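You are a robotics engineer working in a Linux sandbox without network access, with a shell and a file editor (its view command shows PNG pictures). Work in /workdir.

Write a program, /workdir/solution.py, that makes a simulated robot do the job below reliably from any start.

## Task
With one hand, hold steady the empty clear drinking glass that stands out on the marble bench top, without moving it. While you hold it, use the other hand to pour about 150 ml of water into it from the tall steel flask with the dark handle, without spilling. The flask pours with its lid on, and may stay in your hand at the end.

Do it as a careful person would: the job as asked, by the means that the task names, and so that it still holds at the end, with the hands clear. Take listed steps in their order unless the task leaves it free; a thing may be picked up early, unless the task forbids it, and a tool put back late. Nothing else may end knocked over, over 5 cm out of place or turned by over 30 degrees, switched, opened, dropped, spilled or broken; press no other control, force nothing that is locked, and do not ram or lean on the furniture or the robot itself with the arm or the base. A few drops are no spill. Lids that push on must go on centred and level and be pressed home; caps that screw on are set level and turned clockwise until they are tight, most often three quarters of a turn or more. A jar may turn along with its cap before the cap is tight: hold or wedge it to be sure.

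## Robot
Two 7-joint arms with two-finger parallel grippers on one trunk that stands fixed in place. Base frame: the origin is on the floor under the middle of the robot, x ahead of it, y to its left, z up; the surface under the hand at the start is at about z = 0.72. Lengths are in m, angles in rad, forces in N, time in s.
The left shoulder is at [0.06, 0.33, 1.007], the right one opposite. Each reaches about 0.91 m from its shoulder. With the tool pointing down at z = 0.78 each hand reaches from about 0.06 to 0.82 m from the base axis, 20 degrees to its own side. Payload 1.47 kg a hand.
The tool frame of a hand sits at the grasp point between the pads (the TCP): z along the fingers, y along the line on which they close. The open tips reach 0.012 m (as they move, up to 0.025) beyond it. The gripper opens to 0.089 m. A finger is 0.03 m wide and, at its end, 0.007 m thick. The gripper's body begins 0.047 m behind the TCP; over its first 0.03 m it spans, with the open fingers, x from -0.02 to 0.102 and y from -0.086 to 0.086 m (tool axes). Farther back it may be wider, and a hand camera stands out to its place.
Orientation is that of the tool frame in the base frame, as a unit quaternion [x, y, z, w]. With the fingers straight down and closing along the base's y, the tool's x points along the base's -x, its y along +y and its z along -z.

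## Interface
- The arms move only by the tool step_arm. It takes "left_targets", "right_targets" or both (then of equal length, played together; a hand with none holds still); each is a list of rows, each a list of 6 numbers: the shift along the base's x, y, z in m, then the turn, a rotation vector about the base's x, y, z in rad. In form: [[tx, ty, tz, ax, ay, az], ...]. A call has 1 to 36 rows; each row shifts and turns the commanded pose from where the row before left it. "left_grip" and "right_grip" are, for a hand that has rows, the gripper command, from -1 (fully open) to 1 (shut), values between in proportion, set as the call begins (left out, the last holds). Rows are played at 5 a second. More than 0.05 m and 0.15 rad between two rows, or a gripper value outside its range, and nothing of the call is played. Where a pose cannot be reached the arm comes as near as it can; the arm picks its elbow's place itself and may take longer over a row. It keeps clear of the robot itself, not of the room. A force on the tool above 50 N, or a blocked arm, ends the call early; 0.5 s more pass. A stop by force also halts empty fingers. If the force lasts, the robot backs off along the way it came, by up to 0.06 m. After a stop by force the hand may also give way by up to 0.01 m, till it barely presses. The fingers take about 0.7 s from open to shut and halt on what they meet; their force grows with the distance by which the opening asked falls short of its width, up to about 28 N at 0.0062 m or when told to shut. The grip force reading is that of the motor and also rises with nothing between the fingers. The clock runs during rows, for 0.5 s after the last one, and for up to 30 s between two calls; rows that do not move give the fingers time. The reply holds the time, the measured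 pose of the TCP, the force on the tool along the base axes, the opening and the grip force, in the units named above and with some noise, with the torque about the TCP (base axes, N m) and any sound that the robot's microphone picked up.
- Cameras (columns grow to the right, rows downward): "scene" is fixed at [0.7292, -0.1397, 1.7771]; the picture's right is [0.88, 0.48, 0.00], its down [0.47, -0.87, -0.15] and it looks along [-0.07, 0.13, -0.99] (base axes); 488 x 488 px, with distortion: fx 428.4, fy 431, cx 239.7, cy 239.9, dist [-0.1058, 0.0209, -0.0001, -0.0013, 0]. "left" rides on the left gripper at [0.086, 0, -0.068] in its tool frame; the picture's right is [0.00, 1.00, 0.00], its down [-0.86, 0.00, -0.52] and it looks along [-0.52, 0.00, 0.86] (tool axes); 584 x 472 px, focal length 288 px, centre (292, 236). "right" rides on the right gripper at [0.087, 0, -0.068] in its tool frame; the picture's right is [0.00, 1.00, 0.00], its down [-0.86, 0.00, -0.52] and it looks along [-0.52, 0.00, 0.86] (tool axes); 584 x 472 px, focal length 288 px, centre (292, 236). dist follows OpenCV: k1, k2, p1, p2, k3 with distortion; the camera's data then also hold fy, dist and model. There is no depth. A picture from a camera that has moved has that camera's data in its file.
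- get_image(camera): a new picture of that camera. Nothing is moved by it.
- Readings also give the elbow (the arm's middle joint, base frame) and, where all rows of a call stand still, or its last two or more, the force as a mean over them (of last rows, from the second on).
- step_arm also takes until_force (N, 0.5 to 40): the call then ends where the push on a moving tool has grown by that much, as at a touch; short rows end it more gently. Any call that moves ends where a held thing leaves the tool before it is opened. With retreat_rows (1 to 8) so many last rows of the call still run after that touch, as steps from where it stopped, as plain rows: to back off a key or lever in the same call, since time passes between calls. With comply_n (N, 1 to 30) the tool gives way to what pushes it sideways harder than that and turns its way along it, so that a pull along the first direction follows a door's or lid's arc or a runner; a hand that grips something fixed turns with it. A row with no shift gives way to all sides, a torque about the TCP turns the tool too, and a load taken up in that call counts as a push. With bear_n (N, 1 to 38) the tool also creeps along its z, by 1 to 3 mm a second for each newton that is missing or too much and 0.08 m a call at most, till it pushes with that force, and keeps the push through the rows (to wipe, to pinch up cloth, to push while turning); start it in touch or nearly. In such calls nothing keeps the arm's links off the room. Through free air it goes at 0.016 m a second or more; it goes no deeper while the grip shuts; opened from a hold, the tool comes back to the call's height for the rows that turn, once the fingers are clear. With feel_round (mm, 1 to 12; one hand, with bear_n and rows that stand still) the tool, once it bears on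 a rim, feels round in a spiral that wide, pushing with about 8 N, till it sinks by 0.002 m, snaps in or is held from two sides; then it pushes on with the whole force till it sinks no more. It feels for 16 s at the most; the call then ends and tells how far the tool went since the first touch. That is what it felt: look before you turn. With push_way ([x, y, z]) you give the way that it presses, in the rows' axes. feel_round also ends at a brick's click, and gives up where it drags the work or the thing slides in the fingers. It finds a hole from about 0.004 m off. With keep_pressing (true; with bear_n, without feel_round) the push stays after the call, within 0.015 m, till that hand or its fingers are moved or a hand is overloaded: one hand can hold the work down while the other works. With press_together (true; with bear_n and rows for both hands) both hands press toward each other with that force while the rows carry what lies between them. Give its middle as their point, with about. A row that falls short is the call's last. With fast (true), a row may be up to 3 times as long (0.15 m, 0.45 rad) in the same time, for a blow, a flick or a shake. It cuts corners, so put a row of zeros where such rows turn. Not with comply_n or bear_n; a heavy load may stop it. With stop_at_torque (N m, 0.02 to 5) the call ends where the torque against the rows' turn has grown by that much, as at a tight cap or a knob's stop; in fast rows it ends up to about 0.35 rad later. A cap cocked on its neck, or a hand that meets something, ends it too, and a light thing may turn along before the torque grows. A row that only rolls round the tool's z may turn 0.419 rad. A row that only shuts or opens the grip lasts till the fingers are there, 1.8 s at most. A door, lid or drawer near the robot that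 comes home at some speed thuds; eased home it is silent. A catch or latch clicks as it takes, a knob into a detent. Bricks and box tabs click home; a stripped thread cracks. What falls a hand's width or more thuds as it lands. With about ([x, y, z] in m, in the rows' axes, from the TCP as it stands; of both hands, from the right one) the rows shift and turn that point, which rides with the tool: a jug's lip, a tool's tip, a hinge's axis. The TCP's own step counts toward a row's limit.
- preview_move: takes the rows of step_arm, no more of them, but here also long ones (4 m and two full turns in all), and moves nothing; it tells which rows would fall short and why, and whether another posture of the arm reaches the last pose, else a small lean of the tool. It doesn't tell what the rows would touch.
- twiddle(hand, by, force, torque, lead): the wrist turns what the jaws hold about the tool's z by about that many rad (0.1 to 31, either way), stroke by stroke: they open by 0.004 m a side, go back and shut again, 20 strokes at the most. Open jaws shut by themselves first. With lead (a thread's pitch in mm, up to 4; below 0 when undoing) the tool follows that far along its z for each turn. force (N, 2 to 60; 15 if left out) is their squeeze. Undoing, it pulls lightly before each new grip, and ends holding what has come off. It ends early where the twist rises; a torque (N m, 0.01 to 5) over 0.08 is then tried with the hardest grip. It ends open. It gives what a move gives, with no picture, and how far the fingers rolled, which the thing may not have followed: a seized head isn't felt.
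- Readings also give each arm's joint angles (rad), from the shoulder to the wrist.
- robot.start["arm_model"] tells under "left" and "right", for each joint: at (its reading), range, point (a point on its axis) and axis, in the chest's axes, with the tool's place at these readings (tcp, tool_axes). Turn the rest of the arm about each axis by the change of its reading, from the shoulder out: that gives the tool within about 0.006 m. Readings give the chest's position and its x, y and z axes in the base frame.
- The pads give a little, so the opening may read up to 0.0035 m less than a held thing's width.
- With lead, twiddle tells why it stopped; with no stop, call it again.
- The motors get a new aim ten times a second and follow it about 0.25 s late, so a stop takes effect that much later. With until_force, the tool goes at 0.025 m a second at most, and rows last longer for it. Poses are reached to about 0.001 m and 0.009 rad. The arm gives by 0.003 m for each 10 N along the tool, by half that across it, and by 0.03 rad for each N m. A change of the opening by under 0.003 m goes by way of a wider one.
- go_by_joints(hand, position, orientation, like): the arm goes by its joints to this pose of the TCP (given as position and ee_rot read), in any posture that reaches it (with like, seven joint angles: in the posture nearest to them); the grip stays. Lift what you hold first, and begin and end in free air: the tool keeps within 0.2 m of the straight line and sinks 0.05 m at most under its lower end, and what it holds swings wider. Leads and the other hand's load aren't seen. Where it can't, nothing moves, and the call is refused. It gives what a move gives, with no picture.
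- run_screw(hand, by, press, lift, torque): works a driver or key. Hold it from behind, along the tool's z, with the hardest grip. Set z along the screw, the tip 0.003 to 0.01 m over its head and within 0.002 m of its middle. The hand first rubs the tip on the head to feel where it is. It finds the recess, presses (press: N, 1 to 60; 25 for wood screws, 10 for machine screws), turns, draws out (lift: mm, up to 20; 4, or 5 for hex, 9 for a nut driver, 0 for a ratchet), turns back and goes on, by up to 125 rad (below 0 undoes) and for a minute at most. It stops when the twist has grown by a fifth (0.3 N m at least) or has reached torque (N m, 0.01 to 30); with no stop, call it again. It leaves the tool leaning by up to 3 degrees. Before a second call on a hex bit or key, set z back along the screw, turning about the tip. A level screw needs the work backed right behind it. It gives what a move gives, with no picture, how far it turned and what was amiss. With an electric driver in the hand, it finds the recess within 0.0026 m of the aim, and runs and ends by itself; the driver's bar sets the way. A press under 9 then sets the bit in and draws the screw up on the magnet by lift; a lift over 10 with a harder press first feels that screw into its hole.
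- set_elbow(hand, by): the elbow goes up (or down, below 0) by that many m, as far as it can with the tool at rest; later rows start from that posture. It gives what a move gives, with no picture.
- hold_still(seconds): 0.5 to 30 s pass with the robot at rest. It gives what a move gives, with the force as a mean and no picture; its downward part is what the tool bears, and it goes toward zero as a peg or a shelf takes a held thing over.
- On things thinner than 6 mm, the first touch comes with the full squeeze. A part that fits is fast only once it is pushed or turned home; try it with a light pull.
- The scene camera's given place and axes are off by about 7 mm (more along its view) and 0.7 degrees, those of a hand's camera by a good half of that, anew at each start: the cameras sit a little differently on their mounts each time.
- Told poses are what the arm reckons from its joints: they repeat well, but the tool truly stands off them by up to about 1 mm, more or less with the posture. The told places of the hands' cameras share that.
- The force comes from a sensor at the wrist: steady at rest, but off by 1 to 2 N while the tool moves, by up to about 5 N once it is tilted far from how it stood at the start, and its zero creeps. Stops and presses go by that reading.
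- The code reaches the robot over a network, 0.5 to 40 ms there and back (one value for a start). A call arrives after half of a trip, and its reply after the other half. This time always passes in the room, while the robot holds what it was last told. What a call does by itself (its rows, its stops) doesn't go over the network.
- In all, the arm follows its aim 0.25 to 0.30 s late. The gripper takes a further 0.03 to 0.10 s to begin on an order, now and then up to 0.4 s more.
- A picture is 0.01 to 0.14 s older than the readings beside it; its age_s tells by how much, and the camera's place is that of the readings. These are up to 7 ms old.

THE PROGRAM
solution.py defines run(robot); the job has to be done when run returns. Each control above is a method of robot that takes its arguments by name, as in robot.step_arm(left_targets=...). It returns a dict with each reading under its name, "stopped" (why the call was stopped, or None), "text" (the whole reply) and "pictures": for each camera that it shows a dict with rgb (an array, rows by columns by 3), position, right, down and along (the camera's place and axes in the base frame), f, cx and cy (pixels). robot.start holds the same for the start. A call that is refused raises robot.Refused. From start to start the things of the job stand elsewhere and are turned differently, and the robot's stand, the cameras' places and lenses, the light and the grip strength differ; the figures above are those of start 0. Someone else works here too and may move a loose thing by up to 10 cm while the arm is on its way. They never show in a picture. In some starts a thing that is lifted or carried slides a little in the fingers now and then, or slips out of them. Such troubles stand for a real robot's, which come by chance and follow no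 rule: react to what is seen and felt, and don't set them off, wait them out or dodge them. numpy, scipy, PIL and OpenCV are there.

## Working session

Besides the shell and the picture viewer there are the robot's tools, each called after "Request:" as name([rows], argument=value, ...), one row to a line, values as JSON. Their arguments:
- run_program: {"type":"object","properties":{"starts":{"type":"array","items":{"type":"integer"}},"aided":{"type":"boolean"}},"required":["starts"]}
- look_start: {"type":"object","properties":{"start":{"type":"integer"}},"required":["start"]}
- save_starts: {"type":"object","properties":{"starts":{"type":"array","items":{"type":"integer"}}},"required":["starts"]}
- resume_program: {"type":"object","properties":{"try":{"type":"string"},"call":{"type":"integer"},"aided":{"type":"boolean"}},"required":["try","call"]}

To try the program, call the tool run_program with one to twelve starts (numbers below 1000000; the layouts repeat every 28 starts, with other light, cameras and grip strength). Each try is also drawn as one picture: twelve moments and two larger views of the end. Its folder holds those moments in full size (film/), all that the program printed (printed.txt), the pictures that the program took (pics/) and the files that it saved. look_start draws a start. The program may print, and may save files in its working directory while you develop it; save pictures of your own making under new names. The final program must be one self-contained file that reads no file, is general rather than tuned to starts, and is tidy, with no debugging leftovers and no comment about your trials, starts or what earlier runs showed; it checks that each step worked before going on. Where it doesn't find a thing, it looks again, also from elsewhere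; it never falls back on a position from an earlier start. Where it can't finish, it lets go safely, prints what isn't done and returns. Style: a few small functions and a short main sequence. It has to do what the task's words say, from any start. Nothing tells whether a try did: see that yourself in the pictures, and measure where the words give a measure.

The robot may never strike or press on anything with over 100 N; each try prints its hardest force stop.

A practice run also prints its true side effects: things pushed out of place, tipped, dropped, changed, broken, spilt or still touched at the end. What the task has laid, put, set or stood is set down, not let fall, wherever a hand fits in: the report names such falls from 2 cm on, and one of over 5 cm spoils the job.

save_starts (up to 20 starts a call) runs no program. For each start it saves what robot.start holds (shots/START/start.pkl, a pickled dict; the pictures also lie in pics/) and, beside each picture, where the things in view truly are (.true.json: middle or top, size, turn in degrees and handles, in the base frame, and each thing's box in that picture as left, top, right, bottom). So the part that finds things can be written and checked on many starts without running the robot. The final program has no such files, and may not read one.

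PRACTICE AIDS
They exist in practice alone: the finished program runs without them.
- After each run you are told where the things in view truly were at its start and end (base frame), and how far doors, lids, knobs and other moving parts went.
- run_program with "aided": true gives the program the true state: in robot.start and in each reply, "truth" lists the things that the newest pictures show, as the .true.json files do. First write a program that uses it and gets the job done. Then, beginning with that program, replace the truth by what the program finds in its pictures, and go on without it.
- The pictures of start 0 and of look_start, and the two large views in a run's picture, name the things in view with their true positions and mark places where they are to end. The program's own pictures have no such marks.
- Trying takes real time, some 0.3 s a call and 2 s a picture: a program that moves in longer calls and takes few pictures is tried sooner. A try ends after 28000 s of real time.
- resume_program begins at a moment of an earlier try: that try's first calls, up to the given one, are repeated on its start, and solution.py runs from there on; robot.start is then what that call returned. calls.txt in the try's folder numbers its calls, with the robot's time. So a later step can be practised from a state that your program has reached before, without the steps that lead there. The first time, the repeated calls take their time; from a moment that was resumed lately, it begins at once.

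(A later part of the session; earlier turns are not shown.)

```bash
cd /workdir/dev; cat p5_job.py
```

```text
# ---------------------------------------------------------------- the job

WANTED, TOO_LITTLE = 150, 130  # ml
HANDLE_OPENING, GLASS_SQUEEZE = 0.034, 0.0623
MOST_SLIDE = 0.025  # held higher up than this, the tipped flask prises the fingers open
READY_TILT = 72 * DEG  # no water comes yet
ML_PER_DEGREE = 60  # what further tipping brings once the water runs
ATTEMPTS = 6

# How well a thing's outline has to match the picture at each stop of the approach.
FLASK_MATCHES, EMPTY_GLASS_MATCHES, WET_GLASS_MATCHES = (0.8, 0.8, 0.8, 0.65), (None, 0.72, 0.55, 0.45), (None, 0.55, 0.5, 0.4)

# Balls that cover the flask wherever it may stand.
ANYWHERE = np.array([[x, y, 0.9, 0.09] for x in np.arange(0.5, 0.95, 0.1) for y in np.arange(-0.45, 0.3, 0.1)])


class Thing:
    """The flask or the glass: how it is told in pictures, and where it was last seen."""

    SPANS = (0.045, 0.04, 0.018, 0.008)  # how far off it may be at each stop of the approach

    def __init__(self, name, shape, search, outline, turning, least_matches):
        self.name, self.shape, self.search, self.outline = name, shape, search, outline
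        self.turning, self.least_matches = turning, least_matches
        self.pose, self.lost = None, True

    def balls(self):
        return self.shape[:0] if self.pose is None else placed_balls(self.pose, self.shape)

    def spot(self, view, within):
        """Search the whole bench; True if the thing is there, no farther than `within` from its last place."""
        pose, match = self.search(view)
        found = match > 0.8 and (self.pose is None or near(pose, self.pose, within, np.inf))
        if found:
            self.pose, self.lost = pose, False
        return found

    def confirm(self, view, stop):
        """Measure the thing from a stop of the approach; False if it isn't where it should be."""
        span = self.SPANS[stop]
        pose, match = locate(view, self.outline, self.pose, [span, span, 0.002, 0, 0, self.turning * span], np.array([0.05, 0, 0]))
        self.lost = match < self.least_matches[stop]
        if not self.lost:
            self.pose = standing(*pose[:2, 3], yaw_of(pose), self.pose[2, 3])
        return not self.lost


class Hold:
    """The flask in a hand."""

    def __init__(self, hand, flask, grasp):
        self.hand, self.flask, self.home = hand, flask, flask.pose
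        self.taken = self.grasp = grasp

    def move(self, flasks, **options):
        arrived = self.hand.move([flask @ self.grasp for flask in flasks], **options)
        self.flask.pose = self.hand.aim @ np.linalg.inv(self.grasp)
        return arrived

    def carry(self, flasks, **options):
        if not self.move(flasks, **options):
            raise Trouble("the flask was held up on its way")

    def measure(self):
        """Allow for a slide of the flask in the fingers; False after a long slide or with a loose grip."""
        slide, match = slide_of(self.hand.rig.view(self.hand.name), self.hand.pose(), self.taken)
        if abs(self.taken[2, 3] + slide - self.grasp[2, 3]) > 0.004:
            self.grasp = shifted(self.taken, slide * UP)
            self.flask.pose = self.hand.aim @ np.linalg.inv(self.grasp)
        play = self.hand.reading("width") - BAR_THICKNESS
        prised = play > 0.0012 and tilt_of(self.flask.pose) > FIRST_TILT
        return slide < MOST_SLIDE and match > 0.5 and play > -0.003 and not prised

    def check(self):
        if not self.measure():
            raise Trouble("the flask has slipped in the fingers")

    def lower(self, depth):
        """Lower the flask till the bench is felt to bear a good part of it."""
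        hanging, deepest = self.hand.grams(), shifted(self.flask.pose, -depth * UP)
        for _ in range(ATTEMPTS):
            if self.move([deepest], step=0.004, until_force=4):
                break
            self.move([shifted(self.flask.pose, -0.002 * UP)])
            if self.hand.grams() < hanging - 300:
                return
        raise Trouble("the flask did not touch the bench")


class Job(Rig):
    """The robot with what it knows and holds."""

    def __init__(self, robot):
        super().__init__(robot)
        self.flask = Thing("flask", FLASK_BALLS, search_flask, flask_outline, 7, FLASK_MATCHES)
        self.glass = Thing("glass", GLASS_BALLS, search_glass, glass_outline, 0, EMPTY_GLASS_MATCHES)
        self.tray, self.hold, self.steadying, self.poured = None, None, False, 0.0

    def things(self):
        return np.vstack([self.flask.balls(), self.glass.balls()])

    def obstacles(self, hand, handled):
        """The other arm and the other thing."""
        return np.vstack([self.other(hand).balls(), (self.glass if handled is self.flask else self.flask).balls()])

    def obstacles_ahead(self, hand):
        """What a hand will have to avoid when it goes for the flask."""
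        return np.vstack([self.other(hand).parked_balls, self.glass.balls()])

    def forget(self):
        """Have the things looked for, and all postures tried, anew."""
        self.flask.lost = self.glass.lost = True
        for arm in self.arms.values():
            arm.missed.clear()

    def survey(self, thing, camera="scene", within=np.inf):
        """Search a new picture for the thing, leaving out what the arms and the flask show."""
        view = self.view(camera)
        for arm in self.arms.values():
            view.ignore(arm.balls(arm.posture[None])[0])
        if thing is self.glass:
            view.ignore(self.flask.balls())
        return thing.spot(view, within)


def find(job, thing):
    """Look for a lost thing from above with the empty hands out of the way, then with their cameras."""
    if not thing.lost:
        return
    hands = [hand for hand in job.hands.values() if not (job.hold and job.hold.hand is hand)]
    things = np.vstack([job.things(), ANYWHERE])
    for hand in hands:
        hand.park(things)
    if not (job.survey(thing) or any(hand.look_out(things) and job.survey(thing, hand.name) for hand in hands)):
        raise Trouble(f"the {thing.name} is not to be seen")


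def close_in(job, hand, thing, grasp):
    """Go from high above a thing to the grasp, measuring it at each stop; if that fails, back out and return False."""
    stops = []
    for stop in (1, 2, 3):
        stops.append(hand.aim)
        poses = approach(thing.pose @ grasp)[stop:]
        if not len(reach(hand.arm, hand.arm.way_on(), [hand.aim, *poses], job.obstacles(hand, thing), thing.balls()).ease):
            break
        thing.lost = not hand.move(poses[:1], step=0.01, until_force=4)
        if thing.lost or not thing.confirm(job.view(hand.name), stop):
            break
    else:
        return True
    if not hand.move(stops[::-1]):
        raise Trouble(f"the {hand.name} hand did not come clear")
    return False


def choose_plan(job, stations):
    """A fetch if it is easy enough, else the easier of a fetch and a shift."""
    flask, glass = job.flask.pose, job.glass.pose
    things = {name: job.obstacles_ahead(hand) for name, hand in job.hands.items()}
    fetch = plan_fetch(job.right.arm, flask, glass, stations, things["right"])
    shift = None if fetch and fetch.ease > FAIR_EASE else plan_shift(job.arms, flask, glass, stations, things, job.tray)
    if not (fetch or shift):
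        job.forget()
        raise Trouble("the flask's handle or the glass is out of reach")
    return shift if shift and (not fetch or shift.ease > fetch.ease + 0.1) else fetch


def holds_up(onward, plan):
    """Whether a plan, made anew from the posture that the arm has taken, is not much harder than it was."""
    return onward is not None and onward.ease > 0.35 * min(plan.ease, GOOD_EASE)


def plan_onward(job, plan, stations):
    arm, flask, things = job.arms[plan.hand], job.flask.pose, job.obstacles(job.hands[plan.hand], job.flask)
    if isinstance(plan, Fetch):
        return plan_fetch(arm, flask, job.glass.pose, stations, things, arm.way_on())
    ways = plan_pickup(arm, flask, plan.grasp, things, arm.way_on())
    return best_of(plan_landings(arm, ways, lifting(flask)[-1], plan.grasp, plan.target, things))


def take_flask(job, hand, grasp):
    """Take the flask by its handle and lift it; False if it wasn't there."""
    hand.open_to(HANDLE_OPENING)
    if not close_in(job, hand, job.flask, grasp):
        return False
    if abs(hand.open_to(0) - BAR_THICKNESS) > 0.003:
        job.flask.lost = True
        hand.leave(HANDLE_OPENING)
        return False
    job.hold = Hold(hand, job.flask, grasp)
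    job.hold.move(lifting(job.flask.pose), step=0.01, angle=0.04)
    return True


def stand_flask(job, plan):
    """Take the flask to the plan's target, lower it till it touches, stand it up and leave it."""
    hold, (above, touching, *rising) = job.hold, lifting(plan.target)[::-1]
    hold.measure()
    hold.carry(swung(job.flask.pose, above, plan.sweep))
    hold.lower(0.1)
    hold.measure()
    offset = job.flask.pose[:3, 3] - touching[:3, 3]
    hold.move([shifted(pose, offset) for pose in rising], step=0.01, angle=0.04)
    job.hold, job.flask.pose = None, shifted(plan.target, offset * (1, 1, 0))
    hold.hand.leave(HANDLE_OPENING)


def fetch_flask(job):
    """Get the flask into the right hand, ready to pour; where its handle is badly placed, stand it anew first."""
    for _ in range(2 * ATTEMPTS):
        find(job, job.flask)
        find(job, job.glass)
        if job.tray is None:
            job.tray = job.glass.pose[:2, 3] + TRAY_MIDDLE
        stations = plan_stations(job.left.arm, job.glass.pose)
        plan = choose_plan(job, stations)
        hand = job.hands[plan.hand]
        job.other(hand).park(job.things())
        if hand.travel(plan.posture, job.things()) and job.flask.confirm(job.view(hand.name), 0):
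            onward = plan_onward(job, plan, stations)
            if holds_up(onward, plan) and take_flask(job, hand, plan.grasp):
                if isinstance(plan, Fetch):
                    return
                stand_flask(job, onward)
    raise Trouble("the flask could not be fetched")


def pours_from_here(job, stations):
    arm = job.right.arm
    return plan_pours(arm, arm.way_on(), job.flask.pose, job.hold.grasp, job.glass.pose, stations, job.obstacles(job.right, job.flask))


def reach_glass(job, plan):
    """Bring the open left hand round the glass; False if it doesn't get there or would be in the flask's way."""
    left, station = job.left, plan.station
    left.open_to(FULL_OPENING)
    if not left.travel(station.posture, job.things()):
        return False
    ways = plan_hold(left.arm, job.glass.pose, station.grasp, job.flask.balls(), left.arm.way_on())
    stations = [station._replace(ease=ease, balls=balls) for ease, balls in zip(ways.ease, left.arm.berth(ways.last))]
    return holds_up(best_of(pours_from_here(job, stations)), plan) and close_in(job, left, job.glass, station.grasp)


def free_way(job, station):
    """A heading for the spout in which the flask can be tipped beside the left arm as it stands, or None."""
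    stations = [station._replace(ease=1, balls=job.left.balls(), way=station.way + change * DEG) for change in (0, 15, -15, 30, -30)]
    for plan in sorted(pours_from_here(job, stations), key=lambda plan: -min(plan.ease, 0.4)):
        if job.right.can_follow([flask @ job.hold.grasp for flask in tipping(job.glass.pose, plan.station.way)]):
            return plan.station.way
    job.left.arm.missed.append(station.posture)
    return None


def release_glass(job):
    job.steadying = False
    job.left.leave(FULL_OPENING)


def hold_glass(job):
    """Bring the flask beside the glass and take hold of the glass; returns the heading in which to pour."""
    glass = job.glass
    job.hold.check()
    job.survey(glass, within=0.15)
    for _ in range(ATTEMPTS):
        find(job, glass)
        plan = best_of(pours_from_here(job, plan_stations(job.left.arm, glass.pose)))
        if not plan:
            break
        job.hold.carry(swung(job.flask.pose, waiting(glass.pose, plan.station.way)))
        job.hold.check()
        if reach_glass(job, plan):
            job.steadying = True
            glass.lost = job.left.open_to(GLASS_SQUEEZE) < GLASS_SQUEEZE + 0.002
            way = free_way(job, plan.station) if not glass.lost and glass.confirm(job.view("left"), 3) else None
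            if way is not None:
                return way
            release_glass(job)
    raise Trouble("the glass could not be held")


def trickle(job, tip):
    """Tip the flask on by ever smaller steps, each when the level has come to rest, till the glass has enough."""
    gauge, totals = Gauge(job.view("left"), job.glass.pose, job.poured), [job.right.grams() + job.poured]

    def measure():
        """Take the level that is seen, unless the flask's weight belies it; returns how much has come."""
        before, grams, seen = job.poured, job.right.grams(), gauge.millilitres(job.view("left"))
        weighed = np.median(totals) - grams
        job.poured = seen if abs(seen - weighed) < 65 else max(0, weighed)
        totals.append(grams + job.poured)
        return job.poured - before

    tilt, flowing = READY_TILT, False
    try:
        while job.poured < WANTED - 10 and tilt < LAST_TILT:
            job.hold.check()
            if not flowing:
                tilt += min((WANTED - job.poured) / ML_PER_DEGREE, 1.0 if job.poured else 1.5) * DEG
                tip(tilt)
            flowing = measure() > 5
    finally:
        job.glass.least_matches = WET_GLASS_MATCHES
        tip(READY_TILT)
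        measure()
    if job.poured < TOO_LITTLE:
        raise Trouble("too little water came")


def pour(job, way):
    """Bring the spout over the glass, pour, and take the flask back."""
    def tip(tilt):
        job.hold.carry([pouring(job.glass.pose, way, tilt)], step=0.01, angle=0.04)

    job.hold.carry(swung(job.flask.pose, waiting(job.glass.pose, way)))
    try:
        for tilt in (FIRST_TILT, READY_TILT):
            job.hold.check()
            tip(tilt)
        trickle(job, tip)
    finally:
        back = [pouring(job.glass.pose, way, tilt) for tilt in (READY_TILT, FIRST_TILT) if tilt < tilt_of(job.flask.pose)]
        job.hold.move(back + [waiting(job.glass.pose, way)], step=0.01, angle=0.05)


def fill_glass(job):
    pour(job, hold_glass(job))


def plan_rest(job):
    """A place for the held flask near where it was taken from; while water is wanting, one to fetch it from again."""
    hold, arm, glass = job.hold, job.hold.hand.arm, job.glass.pose

    def landings():
        for target in (hold.home, *free_places(hold.home, job.tray)):
            yield from plan_landings(arm, arm.way_on(), job.flask.pose, hold.grasp, target, job.obstacles(hold.hand, job.flask))

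    stations = plan_stations(job.left.arm, glass) if job.poured < TOO_LITTLE else []
    plan = stations and best_of(with_fetch(landings(), job.right.arm, glass, stations, job.obstacles_ahead(job.right)), FAIR_EASE)
    return plan or best_of(landings(), FAIR_EASE)


def let_go(job):
    """Leave the glass and stand the flask on the bench."""
    if job.steadying:
        release_glass(job)
    hold = job.hold
    if hold and hold.hand.reading("width") < BAR_THICKNESS / 2:
        job.hold, job.flask.lost = None, True
        hold.hand.leave(HANDLE_OPENING)
    elif hold:
        plan = plan_rest(job)
        if not plan:
            raise Trouble("there is no place for the flask, which stays in the hand")
        stand_flask(job, plan)


def attempt(step, job):
    """Whether the step went through without trouble."""
    try:
        step(job)
    except Trouble as trouble:
        print(f"Trouble: {trouble}.")
        return False
    return True


def run(robot):
    job, patience, hands_clear = Job(robot), 12, True
    while job.poured < TOO_LITTLE and patience > 0 and hands_clear:
        if attempt(fetch_flask, job):
            attempt(fill_glass, job)
            patience -= 1
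        else:
            patience -= 4
        hands_clear = any(attempt(let_go, job) for _ in range(3))
    if job.poured >= TOO_LITTLE:
        print(f"Poured about {job.poured:.0f} ml.")
    else:
        print(f"Not done: only about {job.poured:.0f} of the {WANTED} ml are poured.")
    if not hands_clear:
        print("Not done: the hands are not both free and clear.")
```

```bash
cd /workdir/dev; cat p2_plan.py p3_hand.py; cat dbg.py fake.py
```

```text
# ---------------------------------------------------------------- planning

FRONT_EDGE, MIDDLE = np.array([-0.052, 0.0, 0.0]), np.array([0.0, 0.0, 0.15])
CARRY_TILT = 28 * DEG  # tipped this far, the flask hangs firmly in the fingers
FIRST_TILT, LAST_TILT = 55 * DEG, 92 * DEG  # the range of tilts with the spout over the glass
TRAVEL_Z = 1.14  # joint moves begin and end this high, over everything on the bench
TRAY_MIDDLE, TRAY_HALF = np.array([0.011, 0.007]), np.array([0.16, 0.125])  # the tray, reckoned from the glass on it
HANDY_YAW, HANDY_SPOT = -105 * DEG, np.array([0.58, -0.26])  # round here the flask is easy to fetch

Station = namedtuple("Station", "ease grasp posture balls way")  # the left hand's hold, and the heading of the spout
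Fetch = namedtuple("Fetch", "ease hand grasp posture station")
Shift = namedtuple("Shift", "ease hand grasp posture target sweep")


def handle_grasp(side, height, pitch=0.0):
    """The tool in the flask's frame, coming from one side with a finger through the loop."""
    return backed(frame(tool_axes(side * 90 * DEG, pitch), [BAR_X, 0, height]), 0.013 + 0.02 * pitch)


def glass_grasp(yaw):
    """The tool in the glass's frame; its camera hangs below it and sees the water from the side."""
    return backed(frame(tool_axes(yaw, 25 * DEG, camera_up=False), [0, 0, 0.093]), 0.010)


POUR_GRASP = handle_grasp(1, 0.19)
TURN_GRASPS = [(hand, handle_grasp(side, 0.225, pitch * DEG)) for pitch in (0, 15)
               for hand, side in (("right", -1), ("right", 1), ("left", -1), ("left", 1))]


def approach(pose):
    """The way to a grasp: high up, a far look, a near look, the grasp itself."""
    far = shifted(backed(pose, 0.14), 0.06 * UP)
    return [shifted(far, (TRAVEL_Z - far[2, 3]) * UP), far, backed(pose, 0.075), pose]


def lifting(flask):
    """Poses of the flask as it is leant on its front edge and then raised."""
    leaning = [tipped(flask, tilt, FRONT_EDGE) for tilt in np.linspace(0, CARRY_TILT, 5)]
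    return leaning + [shifted(leaning[-1], 0.06 * UP)]


def pouring(glass, way, tilt):
    """Pose of the flask with its spout just over the glass and pointing along the heading `way`."""
    R = turn(UP * (way + np.pi)) @ turn([0, -tilt, 0])
    height = GLASS_HEIGHT + 0.021 + 0.1 * max(0, 72 * DEG - tilt)
    return frame(R, glass[:3, 3] + height * UP - 0.009 * heading(way) - R @ SPOUT)


def waiting(glass, way):
    """Pose of the flask beside the glass, before and after pouring."""
    return shifted(pouring(glass, way, 40 * DEG), 0.05 * UP - 0.11 * heading(way))


def tipping(glass, way):
    return [waiting(glass, way), pouring(glass, way, FIRST_TILT), pouring(glass, way, LAST_TILT)]


def swung(A, B, sweep=None):
    """Poses of the flask from A to B, turning by `sweep` about the vertical and never leaning sideways."""
    sweep = wrapped(yaw_of(B) - yaw_of(A)) if sweep is None else sweep
    tilt = tilt_of(B) - tilt_of(A)
    a, b = placed(A, MIDDLE), placed(B, MIDDLE)
    poses = []
    for part in np.linspace(0, 1, int(max(np.linalg.norm(b - a) / 0.05, abs(sweep) / 0.17, abs(tilt) / 0.17)) + 2):
        R = turn(UP * sweep * part) @ A[:3, :3] @ turn([0, -tilt * part, 0])
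        poses.append(frame(R, a + (b - a) * part - R @ MIDDLE))
    return poses


def carry(arm, ways, flasks, grasp, things, ease=1.0):
    """Arm.follow for a hand that takes the flask through these poses."""
    if not len(ways.ease):
        return ways
    balls = np.array([placed_balls(flask, FLASK_BALLS) for flask in flasks])
    stretch = max(np.linalg.norm((placed(flask, MIDDLE) - arm.points[0])[:2]) for flask in flasks)
    gap = min(ball_gap(balls, things).min(), box_gap(balls, ROOM[1:]).min())
    ease = min(ease, gap / 0.02, max(0.2, (0.9 - stretch) / 0.05))
    return arm.follow(ways, [flask @ grasp for flask in flasks], things, balls, ease)


def reach(arm, ways, poses, things, handled):
    """Arm.follow for an empty hand near a thing that stands still."""
    return arm.follow(ways, densify(poses, step=0.06), things, repeat(handled))


def best_of(plans, enough=GOOD_EASE):
    """The first plan that is easy enough, else the easiest, else None."""
    best = None
    for plan in plans:
        if best is None or plan.ease > best.ease:
            best = plan
            if best.ease >= enough:
                break
    return best


def plan_hold(left, glass, grasp, things=(), ways=None):
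    """Ways from high above the glass to the grasp on it."""
    poses = approach(glass @ grasp)
    return reach(left, ways or left.ways_at(poses[0]), poses, things, placed_balls(glass, GLASS_BALLS))


def plan_stations(left, glass):
    """Stations at the glass, in the order of preference."""
    holds, stations = {yaw: plan_hold(left, glass, glass_grasp(yaw * DEG)) for yaw in range(-60, 16, 15)}, []
    for way, yaw in ((90, -15), (105, -15), (75, -30), (90, -30), (105, 0), (90, 0), (75, -15), (120, 0),
                     (60, -45), (105, 15), (75, -45), (60, -30), (120, 15), (45, -60)):
        ways = holds[yaw]
        if len(ways.ease):
            balls = left.berth(ways.last)
            elbow_out = balls[:, 2:6, 1].mean(1)
            k = left.handiest(ways.first, ways.ease.clip(0, GOOD_EASE) + 1.5 * (elbow_out - elbow_out.max()))
            stations.append(Station(ways.ease[k], glass_grasp(yaw * DEG), ways.first[k], balls[k], way * DEG))
    return sorted(stations, key=lambda station: -min(station.ease, GOOD_EASE))


def plan_pickup(arm, flask, grasp, things, ways=None):
    """Ways from high above the handle to the lifted flask."""
    poses = approach(flask @ grasp)
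    ways = reach(arm, ways or arm.ways_at(poses[0]), poses, things, placed_balls(flask, FLASK_BALLS))
    return carry(arm, ways, lifting(flask), grasp, things)


def plan_pours(right, ways, flask, grasp, glass, stations, things):
    """Plans for taking the lifted flask to each station and tipping it there."""
    for station in stations if len(ways.ease) else ():
        beside = carry(right, ways, swung(flask, waiting(glass, station.way)), grasp, things)
        poured = carry(right, beside, densify(tipping(glass, station.way)), grasp, station.balls, station.ease)
        if len(poured.ease):
            k = right.handiest(poured.first, poured.ease)
            yield Fetch(poured.ease[k], "right", grasp, poured.first[k], station)


def plan_fetch(right, flask, glass, stations, things, ways=None):
    ways = plan_pickup(right, flask, POUR_GRASP, things, ways)
    return best_of(plan_pours(right, ways, lifting(flask)[-1], POUR_GRASP, glass, stations, things))


def free_places(flask, tray):
    """Poses in which the flask could be stood on the bench, clear of the tray; the nearest first."""
    spots = [(x, y) for x in (0.42, 0.5, 0.58, 0.66, 0.74) for y in (-0.12, -0.2, -0.28, -0.36, -0.44)
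             if np.linalg.norm((np.abs((x, y) - tray) - TRAY_HALF).clip(0)) > BODY_RADIUS + 0.025]
    places = [standing(x, y, yaw * DEG) for x, y in spots for yaw in range(-180, 180, 15)]
    return sorted(places, key=lambda place: abs(wrapped(yaw_of(place) - yaw_of(flask)))
                  + 2 * np.linalg.norm(place[:3, 3] - flask[:3, 3]))


def plan_landings(arm, ways, flask, grasp, target, things):
    """Plans for standing the lifted flask at the target and leaving it."""
    sinking, least = lifting(target)[::-1], wrapped(yaw_of(target) - yaw_of(flask))
    for sweep in (least, least - np.copysign(2 * np.pi, least)):
        if abs(sweep) < 220 * DEG:
            landed = carry(arm, ways, swung(flask, sinking[0], sweep) + sinking[1:], grasp, things)
            gone = reach(arm, landed, approach(target @ grasp)[::-1], things, placed_balls(target, FLASK_BALLS))
            if len(gone.ease):
                k = arm.handiest(gone.first, gone.ease)
                yield Shift(gone.ease[k], arm.name, grasp, gone.first[k], target, sweep)


def with_fetch(shifts, right, glass, stations, things):
    """Those of the shifts after which the flask can be fetched, each rated no easier than that fetch."""
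    best = 0
    for shift in filter(None, shifts):
        fetch = shift.ease > best and plan_fetch(right, shift.target, glass, stations[:8], things)
        if fetch:
            best = max(best, min(shift.ease, fetch.ease))
            yield shift._replace(ease=min(shift.ease, fetch.ease))


def plan_shift(arms, flask, glass, stations, things, tray):
    """A shift after which the right hand can fetch the flask, or failing that one that helps toward it."""
    pickups = [(arms[hand], grasp, plan_pickup(arms[hand], flask, grasp, things[hand])) for hand, grasp in TURN_GRASPS]

    def shift_to(target):
        return best_of(shift for arm, grasp, ways in pickups if len(ways.ease)
                       for shift in plan_landings(arm, ways, lifting(flask)[-1], grasp, target, things[arm.name]))

    def away(pose):
        return abs(wrapped(yaw_of(pose) - HANDY_YAW)) + 4 * np.linalg.norm(pose[:2, 3] - HANDY_SPOT)

    places = free_places(flask, tray)
    handy = [place for place in places if abs(wrapped(yaw_of(place) - HANDY_YAW)) < 95 * DEG]
    better = sorted((place for place in places if away(place) < away(flask) - 0.3), key=away)
    return (best_of(with_fetch(map(shift_to, handy), arms["right"], glass, stations, things["right"]), enough=0.55)
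            or next((shift for shift in map(shift_to, better) if shift and shift.ease > 0.15), None))


# ---------------------------------------------------------------- the robot

FULL_OPENING = 0.089
PARKED = {"left": np.array([0.0, -0.45, -0.5, 2.03, -0.21, 1.52, -2.37]),
          "right": np.array([0.2, -0.6, -0.5, 2.05, -0.26, 1.58, -2.37])}
LOOKOUT = {"left": frame(tool_axes(-20 * DEG, 30 * DEG), [0.38, 0.15, 1.27]),
           "right": frame(tool_axes(20 * DEG, 30 * DEG), [0.38, -0.25, 1.27])}


class Rig:
    """The robot, its newest readings and its two hands."""

    def __init__(self, robot):
        self.robot, self.readings = robot, robot.start
        self.hands = {name: Hand(self, name) for name in ("left", "right")}
        self.left, self.right = self.hands.values()
        self.arms = {name: hand.arm for name, hand in self.hands.items()}

    def call(self, control, **arguments):
        """Use a control; True unless it was stopped early."""
        try:
            self.readings = getattr(self.robot, control)(**arguments)
        except self.robot.Refused as refusal:
            raise Trouble(f"{control} was refused: {refusal}") from None
        for hand in self.hands.values():
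            hand.arm.posture = hand.reading("joint angles")
        return not self.readings["stopped"]

    def view(self, camera):
        picture = self.robot.get_image(camera=camera)["pictures"][camera]
        return View(picture, self.hands[camera].correction) if camera in self.hands else View(picture)

    def other(self, hand):
        return self.left if hand is self.right else self.right


class Hand:
    def __init__(self, rig, name):
        self.rig, self.name, self.arm = rig, name, Arm(rig.readings, name)
        self.aim, self.parked_balls = self.pose(), self.arm.berth(PARKED[name][None])[0]
        self.correction = camera_correction(rig.readings["pictures"][name], self.aim)

    def reading(self, key):
        return np.array(self.rig.readings[f"{self.name}_{key}"])

    def pose(self):
        return frame(Rotation.from_quat(self.reading("ee_rot")).as_matrix(), self.reading("position"))

    def balls(self):
        return self.arm.berth(self.arm.posture[None])[0]

    def grams(self):
        """What the hand bears, after a short rest."""
        self.rig.call("hold_still", seconds=1.0)
        return -self.reading("mean force")[2] / 0.00981

    def rows(self, poses):
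        return {f"{self.name}_targets": [np.concatenate(difference(A, B)).tolist() for A, B in zip([self.aim, *poses], poses)]}

    def can_follow(self, poses):
        return "fall short" not in self.rig.robot.preview_move(**self.rows(poses))["text"]

    def move(self, poses, step=0.02, angle=0.08, **options):
        """Take the tool through the poses; False if it was stopped on the way or fell short."""
        poses = densify([self.aim, *poses], step, angle)
        for first in range(1, len(poses), 36):
            part = poses[first:first + 36]
            free = self.rig.call("step_arm", **self.rows(part), **options)
            on_aim = free and "out of reach" not in self.rig.readings["text"] and near(self.pose(), part[-1], 0.015, 0.1)
            self.aim = part[-1] if on_aim else self.pose()
            if not (free and near(self.aim, part[-1], 0.005, 0.03)):
                return False
        return True

    def open_to(self, opening):
        """Set the fingers; the width at which they come to rest."""
        grip = 1 - 2 * opening / FULL_OPENING
        self.rig.call("step_arm", **{f"{self.name}_targets": [[0] * 6] * 3, f"{self.name}_grip": grip})
        return self.reading("width")

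    def leave(self, opening):
        """Let go of a standing thing and go back the way that leads to it."""
        if self.open_to(opening) < opening - 0.004 or not self.move(approach(self.aim)[-2::-1]):
            raise Trouble(f"the {self.name} hand did not come clear")

    def travel(self, goal, things):
        """Bring the empty hand toward a posture by its joints, well round the things; False if the tool doesn't get there."""
        things, part, arrived = np.vstack([things + (0, 0, 0, 0.05), self.rig.other(self).balls()]), 1.0, False
        for _ in range(12):
            route = None if arrived else self.arm.route(goal, things)
            if route is None:
                break
            leg = route[max(1, int(part * self.arm.plain_stretch(route)))]
            places, axes = self.arm.forward(leg[None])[:2]
            try:
                free = self.rig.call("go_by_joints", hand=self.name, position=places[0].tolist(), like=leg.tolist(),
                                     orientation=Rotation.from_matrix(axes[0]).as_quat().tolist())
            except Trouble:
                part = self.arm.chance.uniform(0.2, 0.7)
                continue
            self.aim, part, arrived = frame(axes[0], places[0]) if free else self.pose(), 1.0, np.allclose(leg, goal)
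            if not free:
                raise Trouble(f"the {self.name} arm met something")
        if arrived:
            self.match_elbow(goal)
        if np.abs(self.arm.posture - goal).max() > 0.25:
            self.arm.missed.append(goal)
        return arrived

    def match_elbow(self, goal):
        """With the tool at rest, bring the elbow to the height that it has in the posture aimed at."""
        height, wanted = self.arm.forward(np.array([self.arm.posture, goal]))[2][:, 3, 2]
        if 0.12 < np.abs(self.arm.posture - goal).max() < 1 and abs(wanted - height) > 0.005:
            self.rig.call("set_elbow", hand=self.name, by=float(wanted - height))

    def park(self, things):
        parked = self.arm.forward(PARKED[self.name][None])[0][0]
        if np.linalg.norm(self.pose()[:3, 3] - parked) > 0.05:
            self.travel(PARKED[self.name], things)

    def look_out(self, things):
        """Hold the camera high over the bench; False if it doesn't get there."""
        ways = self.arm.follow(self.arm.ways_at(LOOKOUT[self.name]), [LOOKOUT[self.name]], things, [()])
        return len(ways.ease) and self.travel(ways.first[self.arm.handiest(ways.first, ways.ease)], things)


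# ================================================================ development wrapper
import pickle, time, builtins, traceback
np.set_printoptions(precision=3, suppress=True, linewidth=200)
VERBOSE, LOG, STATE = [], [], {}
def fs(F): return 'None' if F is None else f'({F[0,3]:.3f},{F[1,3]:.3f},{F[2,3]:.3f},y{yaw_of(F)/DEG:.0f},t{tilt_of(F)/DEG:.1f})'
def say(*a, loud=False):
    line = f"[{STATE['job'].readings['clock']:.0f}] " * ('job' in STATE) + ' '.join(map(str, a)); VERBOSE.append(line)
    if loud: builtins.print(line[:200])
def print(*a): say(*a, loud=True)
def wrap(owner, name, after):
    old = owner[name] if isinstance(owner, dict) else getattr(owner, name)
    def new(*a, **k):
        t = time.time(); r = old(*a, **k); after(r, time.time() - t, *a, **k); return r
    if isinstance(owner, dict): owner[name] = new
    else: setattr(owner, name, new)
def _pl(p):
    if not p: return 'None'
    return f'{type(p).__name__} {p.hand} {p.ease:.2f} ' + (f'way {p.station.way/DEG:.0f}' if isinstance(p, Fetch) else f'{fs(p.target)} sweep {p.sweep/DEG:.0f}')
def _call(r, t, self, control, **k):
    text = self.readings['text']
    odd = [l for l in text.split('\n') if not l.startswith(('left_', 'right_', 'clock', 'chest', 'truth'))]
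    if not r or any(w in text for w in ('sound', 'leant', 'slid', 'slip', 'out of reach')):
        expected = 'as much as was asked' in text and self.hold is not None
        say('!!', control, (self.readings['stopped'] or '')[:90], [o[:120] for o in odd[1:4] if not o.startswith('stop')], loud=not expected)
G_ = globals()
wrap(Job, '__init__', lambda r, t, self, robot: (STATE.update(job=self), say('corr', [h.correction[:3, 3] * 1000 for h in self.hands.values()])))
wrap(Rig, 'call', _call)
wrap(G_, 'locate', lambda r, t, *a, **k: STATE.update(match=r[1]))
wrap(Thing, 'spot', lambda r, t, self, *a: say('spot', self.name, r, fs(self.pose), loud=not r))
wrap(Thing, 'confirm', lambda r, t, self, view, stop: say('confirm', self.name, stop, r, fs(self.pose), f"m{STATE['match']:.2f}", loud=not r))
wrap(G_, 'slide_of', lambda r, t, *a: say(f'slide {r[0]*1000:.1f} m{r[1]:.2f} w', STATE['job'].hold.hand.reading('width'), loud=r[0] > 0.016 and abs(STATE['job'].hold.taken[2, 3] + r[0] - STATE['job'].hold.grasp[2, 3]) > 0.004))
wrap(G_, 'choose_plan', lambda r, t, *a: say('plan', _pl(r), f'{t:.0f}s'))
wrap(G_, 'plan_onward', lambda r, t, *a: say('  on', _pl(r)))
wrap(G_, 'holds_up', lambda r, t, a, b: say('  holds up', r, _pl(a), 'was', _pl(b)))
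wrap(G_, 'free_way', lambda r, t, job, st: say('free way', r and round(r / DEG), 'planned', round(st.way / DEG), loud=r != st.way))
wrap(Hand, 'can_follow', lambda r, t, *a: r or say('preview refused', loud=True))
wrap(G_, 'stand_flask', lambda r, t, job, p: say('stood', _pl(p)))
wrap(G_, 'close_in', lambda r, t, job, h, th, g: r or say('backed out', th.name, th.lost, loud=True))
wrap(Hand, 'travel', lambda r, t, self, goal, things: say('travel', self.name, r, f'off {np.abs(self.arm.posture - goal).max():.2f}', loud=not r))
_me = Hand.match_elbow
def match_elbow(self, goal):
    q0 = self.arm.posture.copy(); _me(self, goal); q1 = self.arm.posture
    el = self.arm.forward(np.array([q0, q1, goal]))[2][:, 3]
    if np.abs(q0 - goal).max() > 0.12: say('elbow', self.name, f'off {np.abs(q0 - goal).max():.2f} -> {np.abs(q1 - goal).max():.2f}', 'goal', np.round(goal, 2), 'was', np.round(q0, 2), 'elbows', el.round(3).tolist(), 'tool moved', np.round(difference(self.aim, self.pose())[0] * 1000), loud=np.abs(q1 - goal).max() > np.abs(q0 - goal).max() + 0.03)
Hand.match_elbow = match_elbow
wrap(Hold, 'lower', lambda r, t, self, d: say('lowered', fs(self.flask.pose), 'grams', round(STATE['grams'])))
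wrap(Hand, 'open_to', lambda r, t, self, o: say('open_to', self.name, o, r, self.reading('grip_force'), self.reading('wrist_force')))
wrap(Hand, 'grams', lambda r, t, self: (STATE.update(grams=r), say('grams', round(r))))
wrap(Gauge, '__init__', lambda *a: STATE.pop('g0', None))
def _move(r, t, self, poses, *a, **k):
    d, w = difference(poses[-1], self.pose())
    q = self.arm.posture; margin = np.minimum(q - self.arm.low, self.arm.high - q)
    agility = self.arm.solve(q[None], self.pose(), 0)[2][0]
    odd = [l[:200] for l in self.rig.readings['text'].split('\n') if not l.startswith(('left_', 'right_', 'clock', 'chest', 'truth', 'stops so'))]
    say('   move', self.name, r, 'miss', np.round(d * 1000), np.round(w / DEG, 1), 'q', np.round(q, 2), f'stop {margin.argmin()}:{margin.min():.2f} agil {agility:.3f}', *(odd if np.linalg.norm(d) > 0.008 and not self.rig.readings['stopped'] else []))
    if not self.rig.readings['stopped']: STATE['worst'] = max(STATE.get('worst', 0), np.linalg.norm(d))
wrap(Hand, 'move', _move)
wrap(Gauge, 'millilitres', lambda r, t, *a: say(f"tilt {tilt_of(STATE['job'].flask.pose)/DEG:.2f} seen {r:.0f} weighed {STATE.setdefault('g0', STATE['grams']) - STATE['grams']:.0f}"))
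_run = run
def run(robot):
    try:
        _run(robot)
        if 'g0' in STATE: builtins.print(f"worst miss {STATE['worst']*1000:.0f}; plans:", ' '.join(l.split()[2] + l.split()[3][0] + l.split()[4] for l in VERBOSE if '] plan ' in l))
    except Exception:
        say(traceback.format_exc()); raise
    finally:
        open('verbose.txt', 'w').write('\n'.join(VERBOSE))

# ---- fakes
import os
_chance = np.random.default_rng(int.from_bytes(os.urandom(4), 'little'))
def _off(): return _chance.uniform(0.05, 0.1) * heading(_chance.uniform(0, 6.28))
_survey = Job.survey
def survey(self, thing, camera="scene", within=np.inf):
    if camera == 'scene' and STATE.get('blind ' + thing.name):
        say('FAKE blind scene', thing.name, loud=True); return False
    r = _survey(self, thing, camera, within)
    say('survey', camera, thing.name, r, fs(thing.pose), loud=camera != 'scene')
    if thing is self.flask and r and 'f' not in STATE:
        STATE['f'] = _off(); thing.pose = shifted(thing.pose, STATE['f']); STATE['blind flask'] = True; say('FAKE flask', STATE['f'], loud=True)
    if thing is self.glass and within < 1 and 'g' not in STATE:
        STATE['g'] = _off(); thing.pose = shifted(thing.pose, STATE['g']); STATE['blind glass'] = _chance.random() < 0.5; say('FAKE glass', STATE['g'], loud=True)
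    return r
Job.survey = survey
_check = Hold.check
def check(self):
    if STATE['job'].poured > 50 and 'p' not in STATE:
        STATE['p'] = 1; STATE['blind glass'] = False; raise Trouble(f"FAKE slip at {STATE['job'].poured:.0f}")
    _check(self)
Hold.check = check
```

```bash
cd /workdir; ls runs | tail -30; ls runs/024_start81 runs/024_start81/pics | head -80; cat dev/h2.py dev/h3.py
```

```text
020_start62
020_start66
021_start68
021_start69
021_start70
021_start71
021_start72
021_start73
021_start74
021_start75
021_start76
021_start77
021_start78
021_start79
022_start80
022_start81
022_start82
022_start83
022_start84
022_start85
023_start69
023_start71
023_start73
023_start77
024_start81
024_start84
024_start86
024_start88
024_start90
024_start95
runs/024_start81:
calls.txt
film
film.png
pics
printed.txt
solution.py
verbose.txt

runs/024_start81/pics:
000_left.json
000_left.png
000_right.json
000_right.png
000_scene.json
000_scene.png
003_scene.json
003_scene.png
004_scene.json
004_scene.png
007_right.json
007_right.png
011_left.json
011_left.png
019_right.json
019_right.png
026_left.json
026_left.png
033_right.json
033_right.png
039_left.json
039_left.png
048_right.json
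048_right.png
065_left.json
065_left.png
074_right.json
074_right.png
080_left.json
080_left.png
086_right.json
086_right.png
091_left.json
091_left.png
100_right.json
100_right.png
106_left.json
106_left.png
119_right.json
119_right.png
126_left.json
126_left.png
132_left.json
132_left.png
137_left.json
137_left.png
144_right.json
144_right.png
151_left.json
151_left.png
158_right.json
158_right.png
164_left.json
164_left.png
170_right.json
170_right.png
173_right.json
173_right.png
176_right.json
176_right.png
178_right.json
178_right.png
187_left.json
187_left.png
194_right.json
194_right.png
201_left.json
201_left.png
208_right.json
208_right.png
from h1 import *
import pickle, time
SP = ([0.005, 0.012, 0.036, 0.25, 0.15, 0.1], [0.005, 0.01, 0.036, 0.2, 0.15, 0.08])
for run, names, z in [a.split(':') for a in sys.argv[1:]]:
    n = int(run.split('start')[1])
    d0, C, R, off = setup(run, 'right')
    st = pickle.load(open(f'../shots/{n % 28}/start.pkl', 'rb'))
    mount = np.linalg.inv(frame(Rotation.from_quat(st['right_ee_rot']).as_matrix(), st['right_position'])) @ campose(st['pictures']['right'])
    mount[:3,:3] = turn(rotvec(mount[:3,:3]))
    tool0 = C @ np.linalg.inv(mount)
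    corr = camera_correction(d0, tool0)
    print(run)
    for nm in names.split(','):
        d = load(f'../runs/{run}/pics/{nm}_right'); Cd = campose(d); Cd[:3,:3] = turn(rotvec(Cd[:3,:3]))
        tool = Cd @ np.linalg.inv(mount); v = View(d, corr)
        grasp = handle_grasp(1 if float(z) > 0 else -1, abs(float(z)))
        flask, bar = tool @ np.linalg.inv(grasp), np.array([BAR_X, 0, grasp[2, 3]])
        out = ''
        for spans in SP:
            seen, m = locate(v, flask_outline, backed(flask, 0.025), spans, bar + 0.025 * UP)
            rel = np.linalg.inv(flask) @ seen
            out += f'| m{m:.2f} slide {(placed(np.linalg.inv(seen) @ flask, bar)[2] - bar[2])*1000:5.1f} rot {rotvec(rel[:3,:3]) / DEG} '.ljust(46)
        print('  ', nm, out)
from h1 import *
import pickle, time
run='018_start62'; n=62
d0, C, R, off = setup(run, 'right')
st = pickle.load(open(f'../shots/{n % 28}/start.pkl', 'rb'))
mount = np.linalg.inv(frame(Rotation.from_quat(st['right_ee_rot']).as_matrix(), st['right_position'])) @ campose(st['pictures']['right'])
mount[:3,:3] = turn(rotvec(mount[:3,:3]))
corr = camera_correction(d0, C @ np.linalg.inv(mount))
ims=[]
for nm in ('018','022','025'):
    d = load(f'../runs/{run}/pics/{nm}_right'); Cd = campose(d); Cd[:3,:3] = turn(rotvec(Cd[:3,:3]))
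    tool = Cd @ np.linalg.inv(mount); v = View(d, corr)
    print(nm, 'tool z', np.round(tool[:3,2],2).tolist())
    for pitch in (0, 15):
        grasp = handle_grasp(-1, 0.225, pitch*DEG)
        flask, bar = tool @ np.linalg.inv(grasp), np.array([BAR_X, 0, grasp[2, 3]])
        seen, m = locate(v, flask_outline, backed(flask, 0.025), [0.005, 0.012, 0.036, 0.3, 0.15, 0.1], bar + 0.025 * UP)
        rel = np.linalg.inv(flask) @ seen
        print(pitch, f'm{m:.2f} slide {(placed(np.linalg.inv(seen) @ flask, bar)[2] - bar[2])*1000:5.1f} rot {rotvec(rel[:3,:3]) / DEG} ')
        im = d['rgb'].copy()
        for a, b in v.project(placed(seen, flask_outline(v.eye(seen)))): cv2.line(im, tuple(a.astype(int).tolist()), tuple(b.astype(int).tolist()), (255,0,0), 1)
        ims.append(im)
Image.fromarray(np.vstack([np.hstack(ims[0::2]), np.hstack(ims[1::2])])).save('m.png')
```

```bash
cd /workdir; cat dev/h1.py; grep -v '   move' runs/024_start81/verbose.txt | cut -c1-170 | head -60; cat runs/024_start81/printed.txt | tail -20 | cut -c1-250
```

```text
import sys, json, glob, os
from lib import *
from PIL import Image
np.set_printoptions(precision=1, suppress=True, linewidth=200)
def load(p):
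    d = json.load(open(p + '.json')); d['rgb'] = np.array(Image.open(p + '.png').convert('RGB')); return d
def campose(d): return frame(np.column_stack([d['right'], d['down'], d['along']]), d['position'])
def setup(run, hand):
    d0 = load(f'../runs/{run}/pics/000_{hand}')
    C = campose(d0); C[:3,:3] = turn(rotvec(C[:3,:3]))
    # tool at start: fingers straight down
    R = np.diag([-1., 1, -1])
    off = np.array([0.087 if hand == 'right' else 0.086, 0, -0.068])
    return d0, C, R, off
if __name__ == '__main__':
  import pickle
  for run, names, z in [a.split(':') for a in sys.argv[1:]]:
    n = int(run.split('start')[1])
    d0, C, R, off = setup(run, 'right')
    st = pickle.load(open(f'../shots/{n % 28}/start.pkl', 'rb'))
    # tool relative to the told camera is taken from the nominal mount
    mount = np.linalg.inv(frame(Rotation.from_quat(st['right_ee_rot']).as_matrix(), st['right_position'])) @ campose(st['pictures']['right'])
    mount[:3,:3] = turn(rotvec(mount[:3,:3]))
    tool0 = C @ np.linalg.inv(mount)
    corr = camera_correction(d0, tool0)
    print(run, 'corr', corr[:3,3]*1000, 'tool0', np.round(tool0[:3,3],4).tolist(), rotvec(tool0[:3,:3])/DEG)
    for nm in names.split(','):
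        d = load(f'../runs/{run}/pics/{nm}_right'); Cd = campose(d); Cd[:3,:3] = turn(rotvec(Cd[:3,:3]))
        tool = Cd @ np.linalg.inv(mount); v = View(d, corr)
        side = 1 if float(z) > 0 else -1
        grasp = handle_grasp(side, abs(float(z)))
        flask, bar = tool @ np.linalg.inv(grasp), np.array([BAR_X, 0, grasp[2, 3]])
        for spans in ([0.003, 0.016, 0.036, 0.2, 0.06, 0.03], [0.006, 0.016, 0.036, 0.2, 0.15, 0.15]):
            seen, m = locate(v, flask_outline, backed(flask, 0.025), spans, bar + 0.025 * UP)
            rel = np.linalg.inv(flask) @ seen
            print('  ', nm, f'm{m:.2f} bar', (placed(rel, bar) - bar) * 1000, 'rot', rotvec(rel[:3,:3]) / DEG, 'spout', (placed(rel, SPOUT) - SPOUT) * 1000, 'foot', rel[:3,3]*1000)
[0] corr [array([-5.853, -1.678, -5.49 ]), array([-1.062,  0.782, -1.093])]
[3] travel left True off 0.01
[5] travel right True off 0.01
[5] spot flask True (0.634,-0.204,0.720,y138,t0.0)
[5] survey scene flask True (0.634,-0.204,0.720,y138,t0.0)
[5] FAKE flask [0.033 0.041 0.   ]
[5] spot glass True (0.687,0.062,0.724,y-0,t0.0)
[5] survey scene glass True (0.687,0.062,0.724,y-0,t0.0)
[5] plan Shift right 0.60 (0.660,-0.280,0.720,y-180,t0.0) sweep 42 3s
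[17] travel right True off 0.01
[17] confirm flask 0 False (0.667,-0.163,0.720,y138,t0.0) m0.71
[21] travel right True off 0.00
[21] FAKE blind scene flask
[25] elbow left off 1.93 -> 1.93 goal [-0.27 -1.15  0.42  2.39  0.77  0.86 -0.41] was [ 1.34 -0.57 -0.19  1.92  2.24 -1.07 -2.21] elbows [[0.043, 0.445, 1.281], [0.043, 0
[25] travel left True off 1.93
[25] spot flask True (0.637,-0.212,0.720,y-104,t0.0)
[25] survey left flask True (0.637,-0.212,0.720,y-104,t0.0)
[25] plan Fetch right 0.52 way 105 0s
[35] travel left True off 0.01
[40] travel right True off 0.07
[40] confirm flask 0 False (0.637,-0.212,0.720,y-104,t0.0) m0.63
[49] travel right True off 0.01
[49] FAKE blind scene flask
[53] elbow left off 1.96 -> 1.96 goal [ 0.09 -1.04  0.29  2.43  0.35  0.69 -0.11] was [ 1.75 -0.65 -0.36  1.95  2.   -1.27 -2.05] elbows [[0.103, 0.462, 1.27], [0.103, 0.
[53] travel left True off 1.96
[53] spot flask True (0.638,-0.213,0.720,y-104,t0.0)
[53] survey left flask True (0.638,-0.213,0.720,y-104,t0.0)
[53] plan Fetch right 0.54 way 90 0s
[63] travel left True off 0.01
[69] elbow right off 1.77 -> 1.77 goal [-0.45 -0.69  1.04  2.87  0.98 -0.72 -0.12] was [-0.78 -1.28  1.09  2.58  2.75  0.03 -1.74] elbows [[-0.102, -0.105, 1.115], [-0.10
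[69] travel right True off 1.77
[69] confirm flask 0 False (0.638,-0.213,0.720,y-104,t0.0) m0.63
[75] travel right True off 0.01
[75] FAKE blind scene flask
[80] elbow left off 2.38 -> 2.38 goal [ 0.52 -0.98  0.05  2.43 -0.25  0.67  0.33] was [ 1.75 -0.65 -0.36  1.94  2.01 -1.27 -2.05] elbows [[0.103, 0.462, 1.271], [0.103, 0
[80] travel left True off 2.38
[80] spot flask True (0.639,-0.213,0.720,y-104,t0.0)
[80] survey left flask True (0.639,-0.213,0.720,y-104,t0.0)
[80] plan Fetch right 0.52 way 105 0s
[90] travel left True off 0.01
[98] travel right True off 0.06
[98] confirm flask 0 False (0.639,-0.213,0.720,y-104,t0.0) m0.62
[107] travel right True off 0.00
[107] FAKE blind scene flask
[128] travel left True off 0.10
[128] spot flask True (0.638,-0.213,0.720,y-104,t0.0)
[128] survey left flask True (0.638,-0.213,0.720,y-104,t0.0)
[128] plan Fetch right 0.61 way 105 0s
[140] travel left True off 0.01
[146] elbow right off 2.16 -> 2.16 goal [ 1.39 -0.34 -0.61  2.76  1.05 -1.4  -0.67] was [-0.77 -1.27  1.08  2.58  2.79  0.03 -1.78] elbows [[-0.103, -0.107, 1.117], [-0.1
[146] travel right True off 2.16
[146] confirm flask 0 False (0.638,-0.213,0.720,y-104,t0.0) m0.64
[152] travel right True off 0.00
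[152] FAKE blind scene flask
[158] elbow left off 1.55 -> 1.55 goal [-1.64 -1.67  0.18  2.31  1.67  2.09 -0.77] was [-0.09 -1.09  0.36  2.41  0.57  0.76 -0.27] elbows [[-0.175, 0.29, 1.186], [-0.175,
[158] travel left True off 1.55
[158] spot flask True (0.638,-0.215,0.720,y-104,t0.0)
[158] survey left flask True (0.638,-0.215,0.720,y-104,t0.0)
[158] plan Fetch right 0.52 way 90 0s
[166] travel left True off 0.01
[962] FAKE blind scene flask
[968] survey left flask True (0.638,-0.213,0.720,y-104,t0.0)
[989] confirm flask 0 False (0.638,-0.213,0.720,y-104,t0.0) m0.43
[998] FAKE blind scene flask
[1003] survey left flask True (0.638,-0.213,0.720,y-105,t0.0)
[1020] confirm flask 0 False (0.638,-0.213,0.720,y-105,t0.0) m0.44
[1028] FAKE blind scene flask
[1034] survey left flask True (0.638,-0.213,0.720,y-104,t0.0)
[1052] confirm flask 0 False (0.638,-0.213,0.720,y-104,t0.0) m0.42
[1059] FAKE blind scene flask
[1064] survey left flask True (0.635,-0.210,0.720,y-104,t0.0)
[1082] confirm flask 0 False (0.635,-0.210,0.720,y-104,t0.0) m0.43
[1090] FAKE blind scene flask
[1095] survey left flask True (0.636,-0.214,0.720,y-104,t0.0)
[1111] confirm flask 0 False (0.636,-0.214,0.720,y-104,t0.0) m0.70
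[1117] FAKE blind scene flask
[1122] survey left flask True (0.638,-0.214,0.720,y-105,t0.0)
[1138] confirm flask 0 False (0.638,-0.214,0.720,y-105,t0.0) m0.44
[1138] Trouble: the flask could not be fetched.
[1138] Not done: only about 0 of the 150 ml are poured.
```

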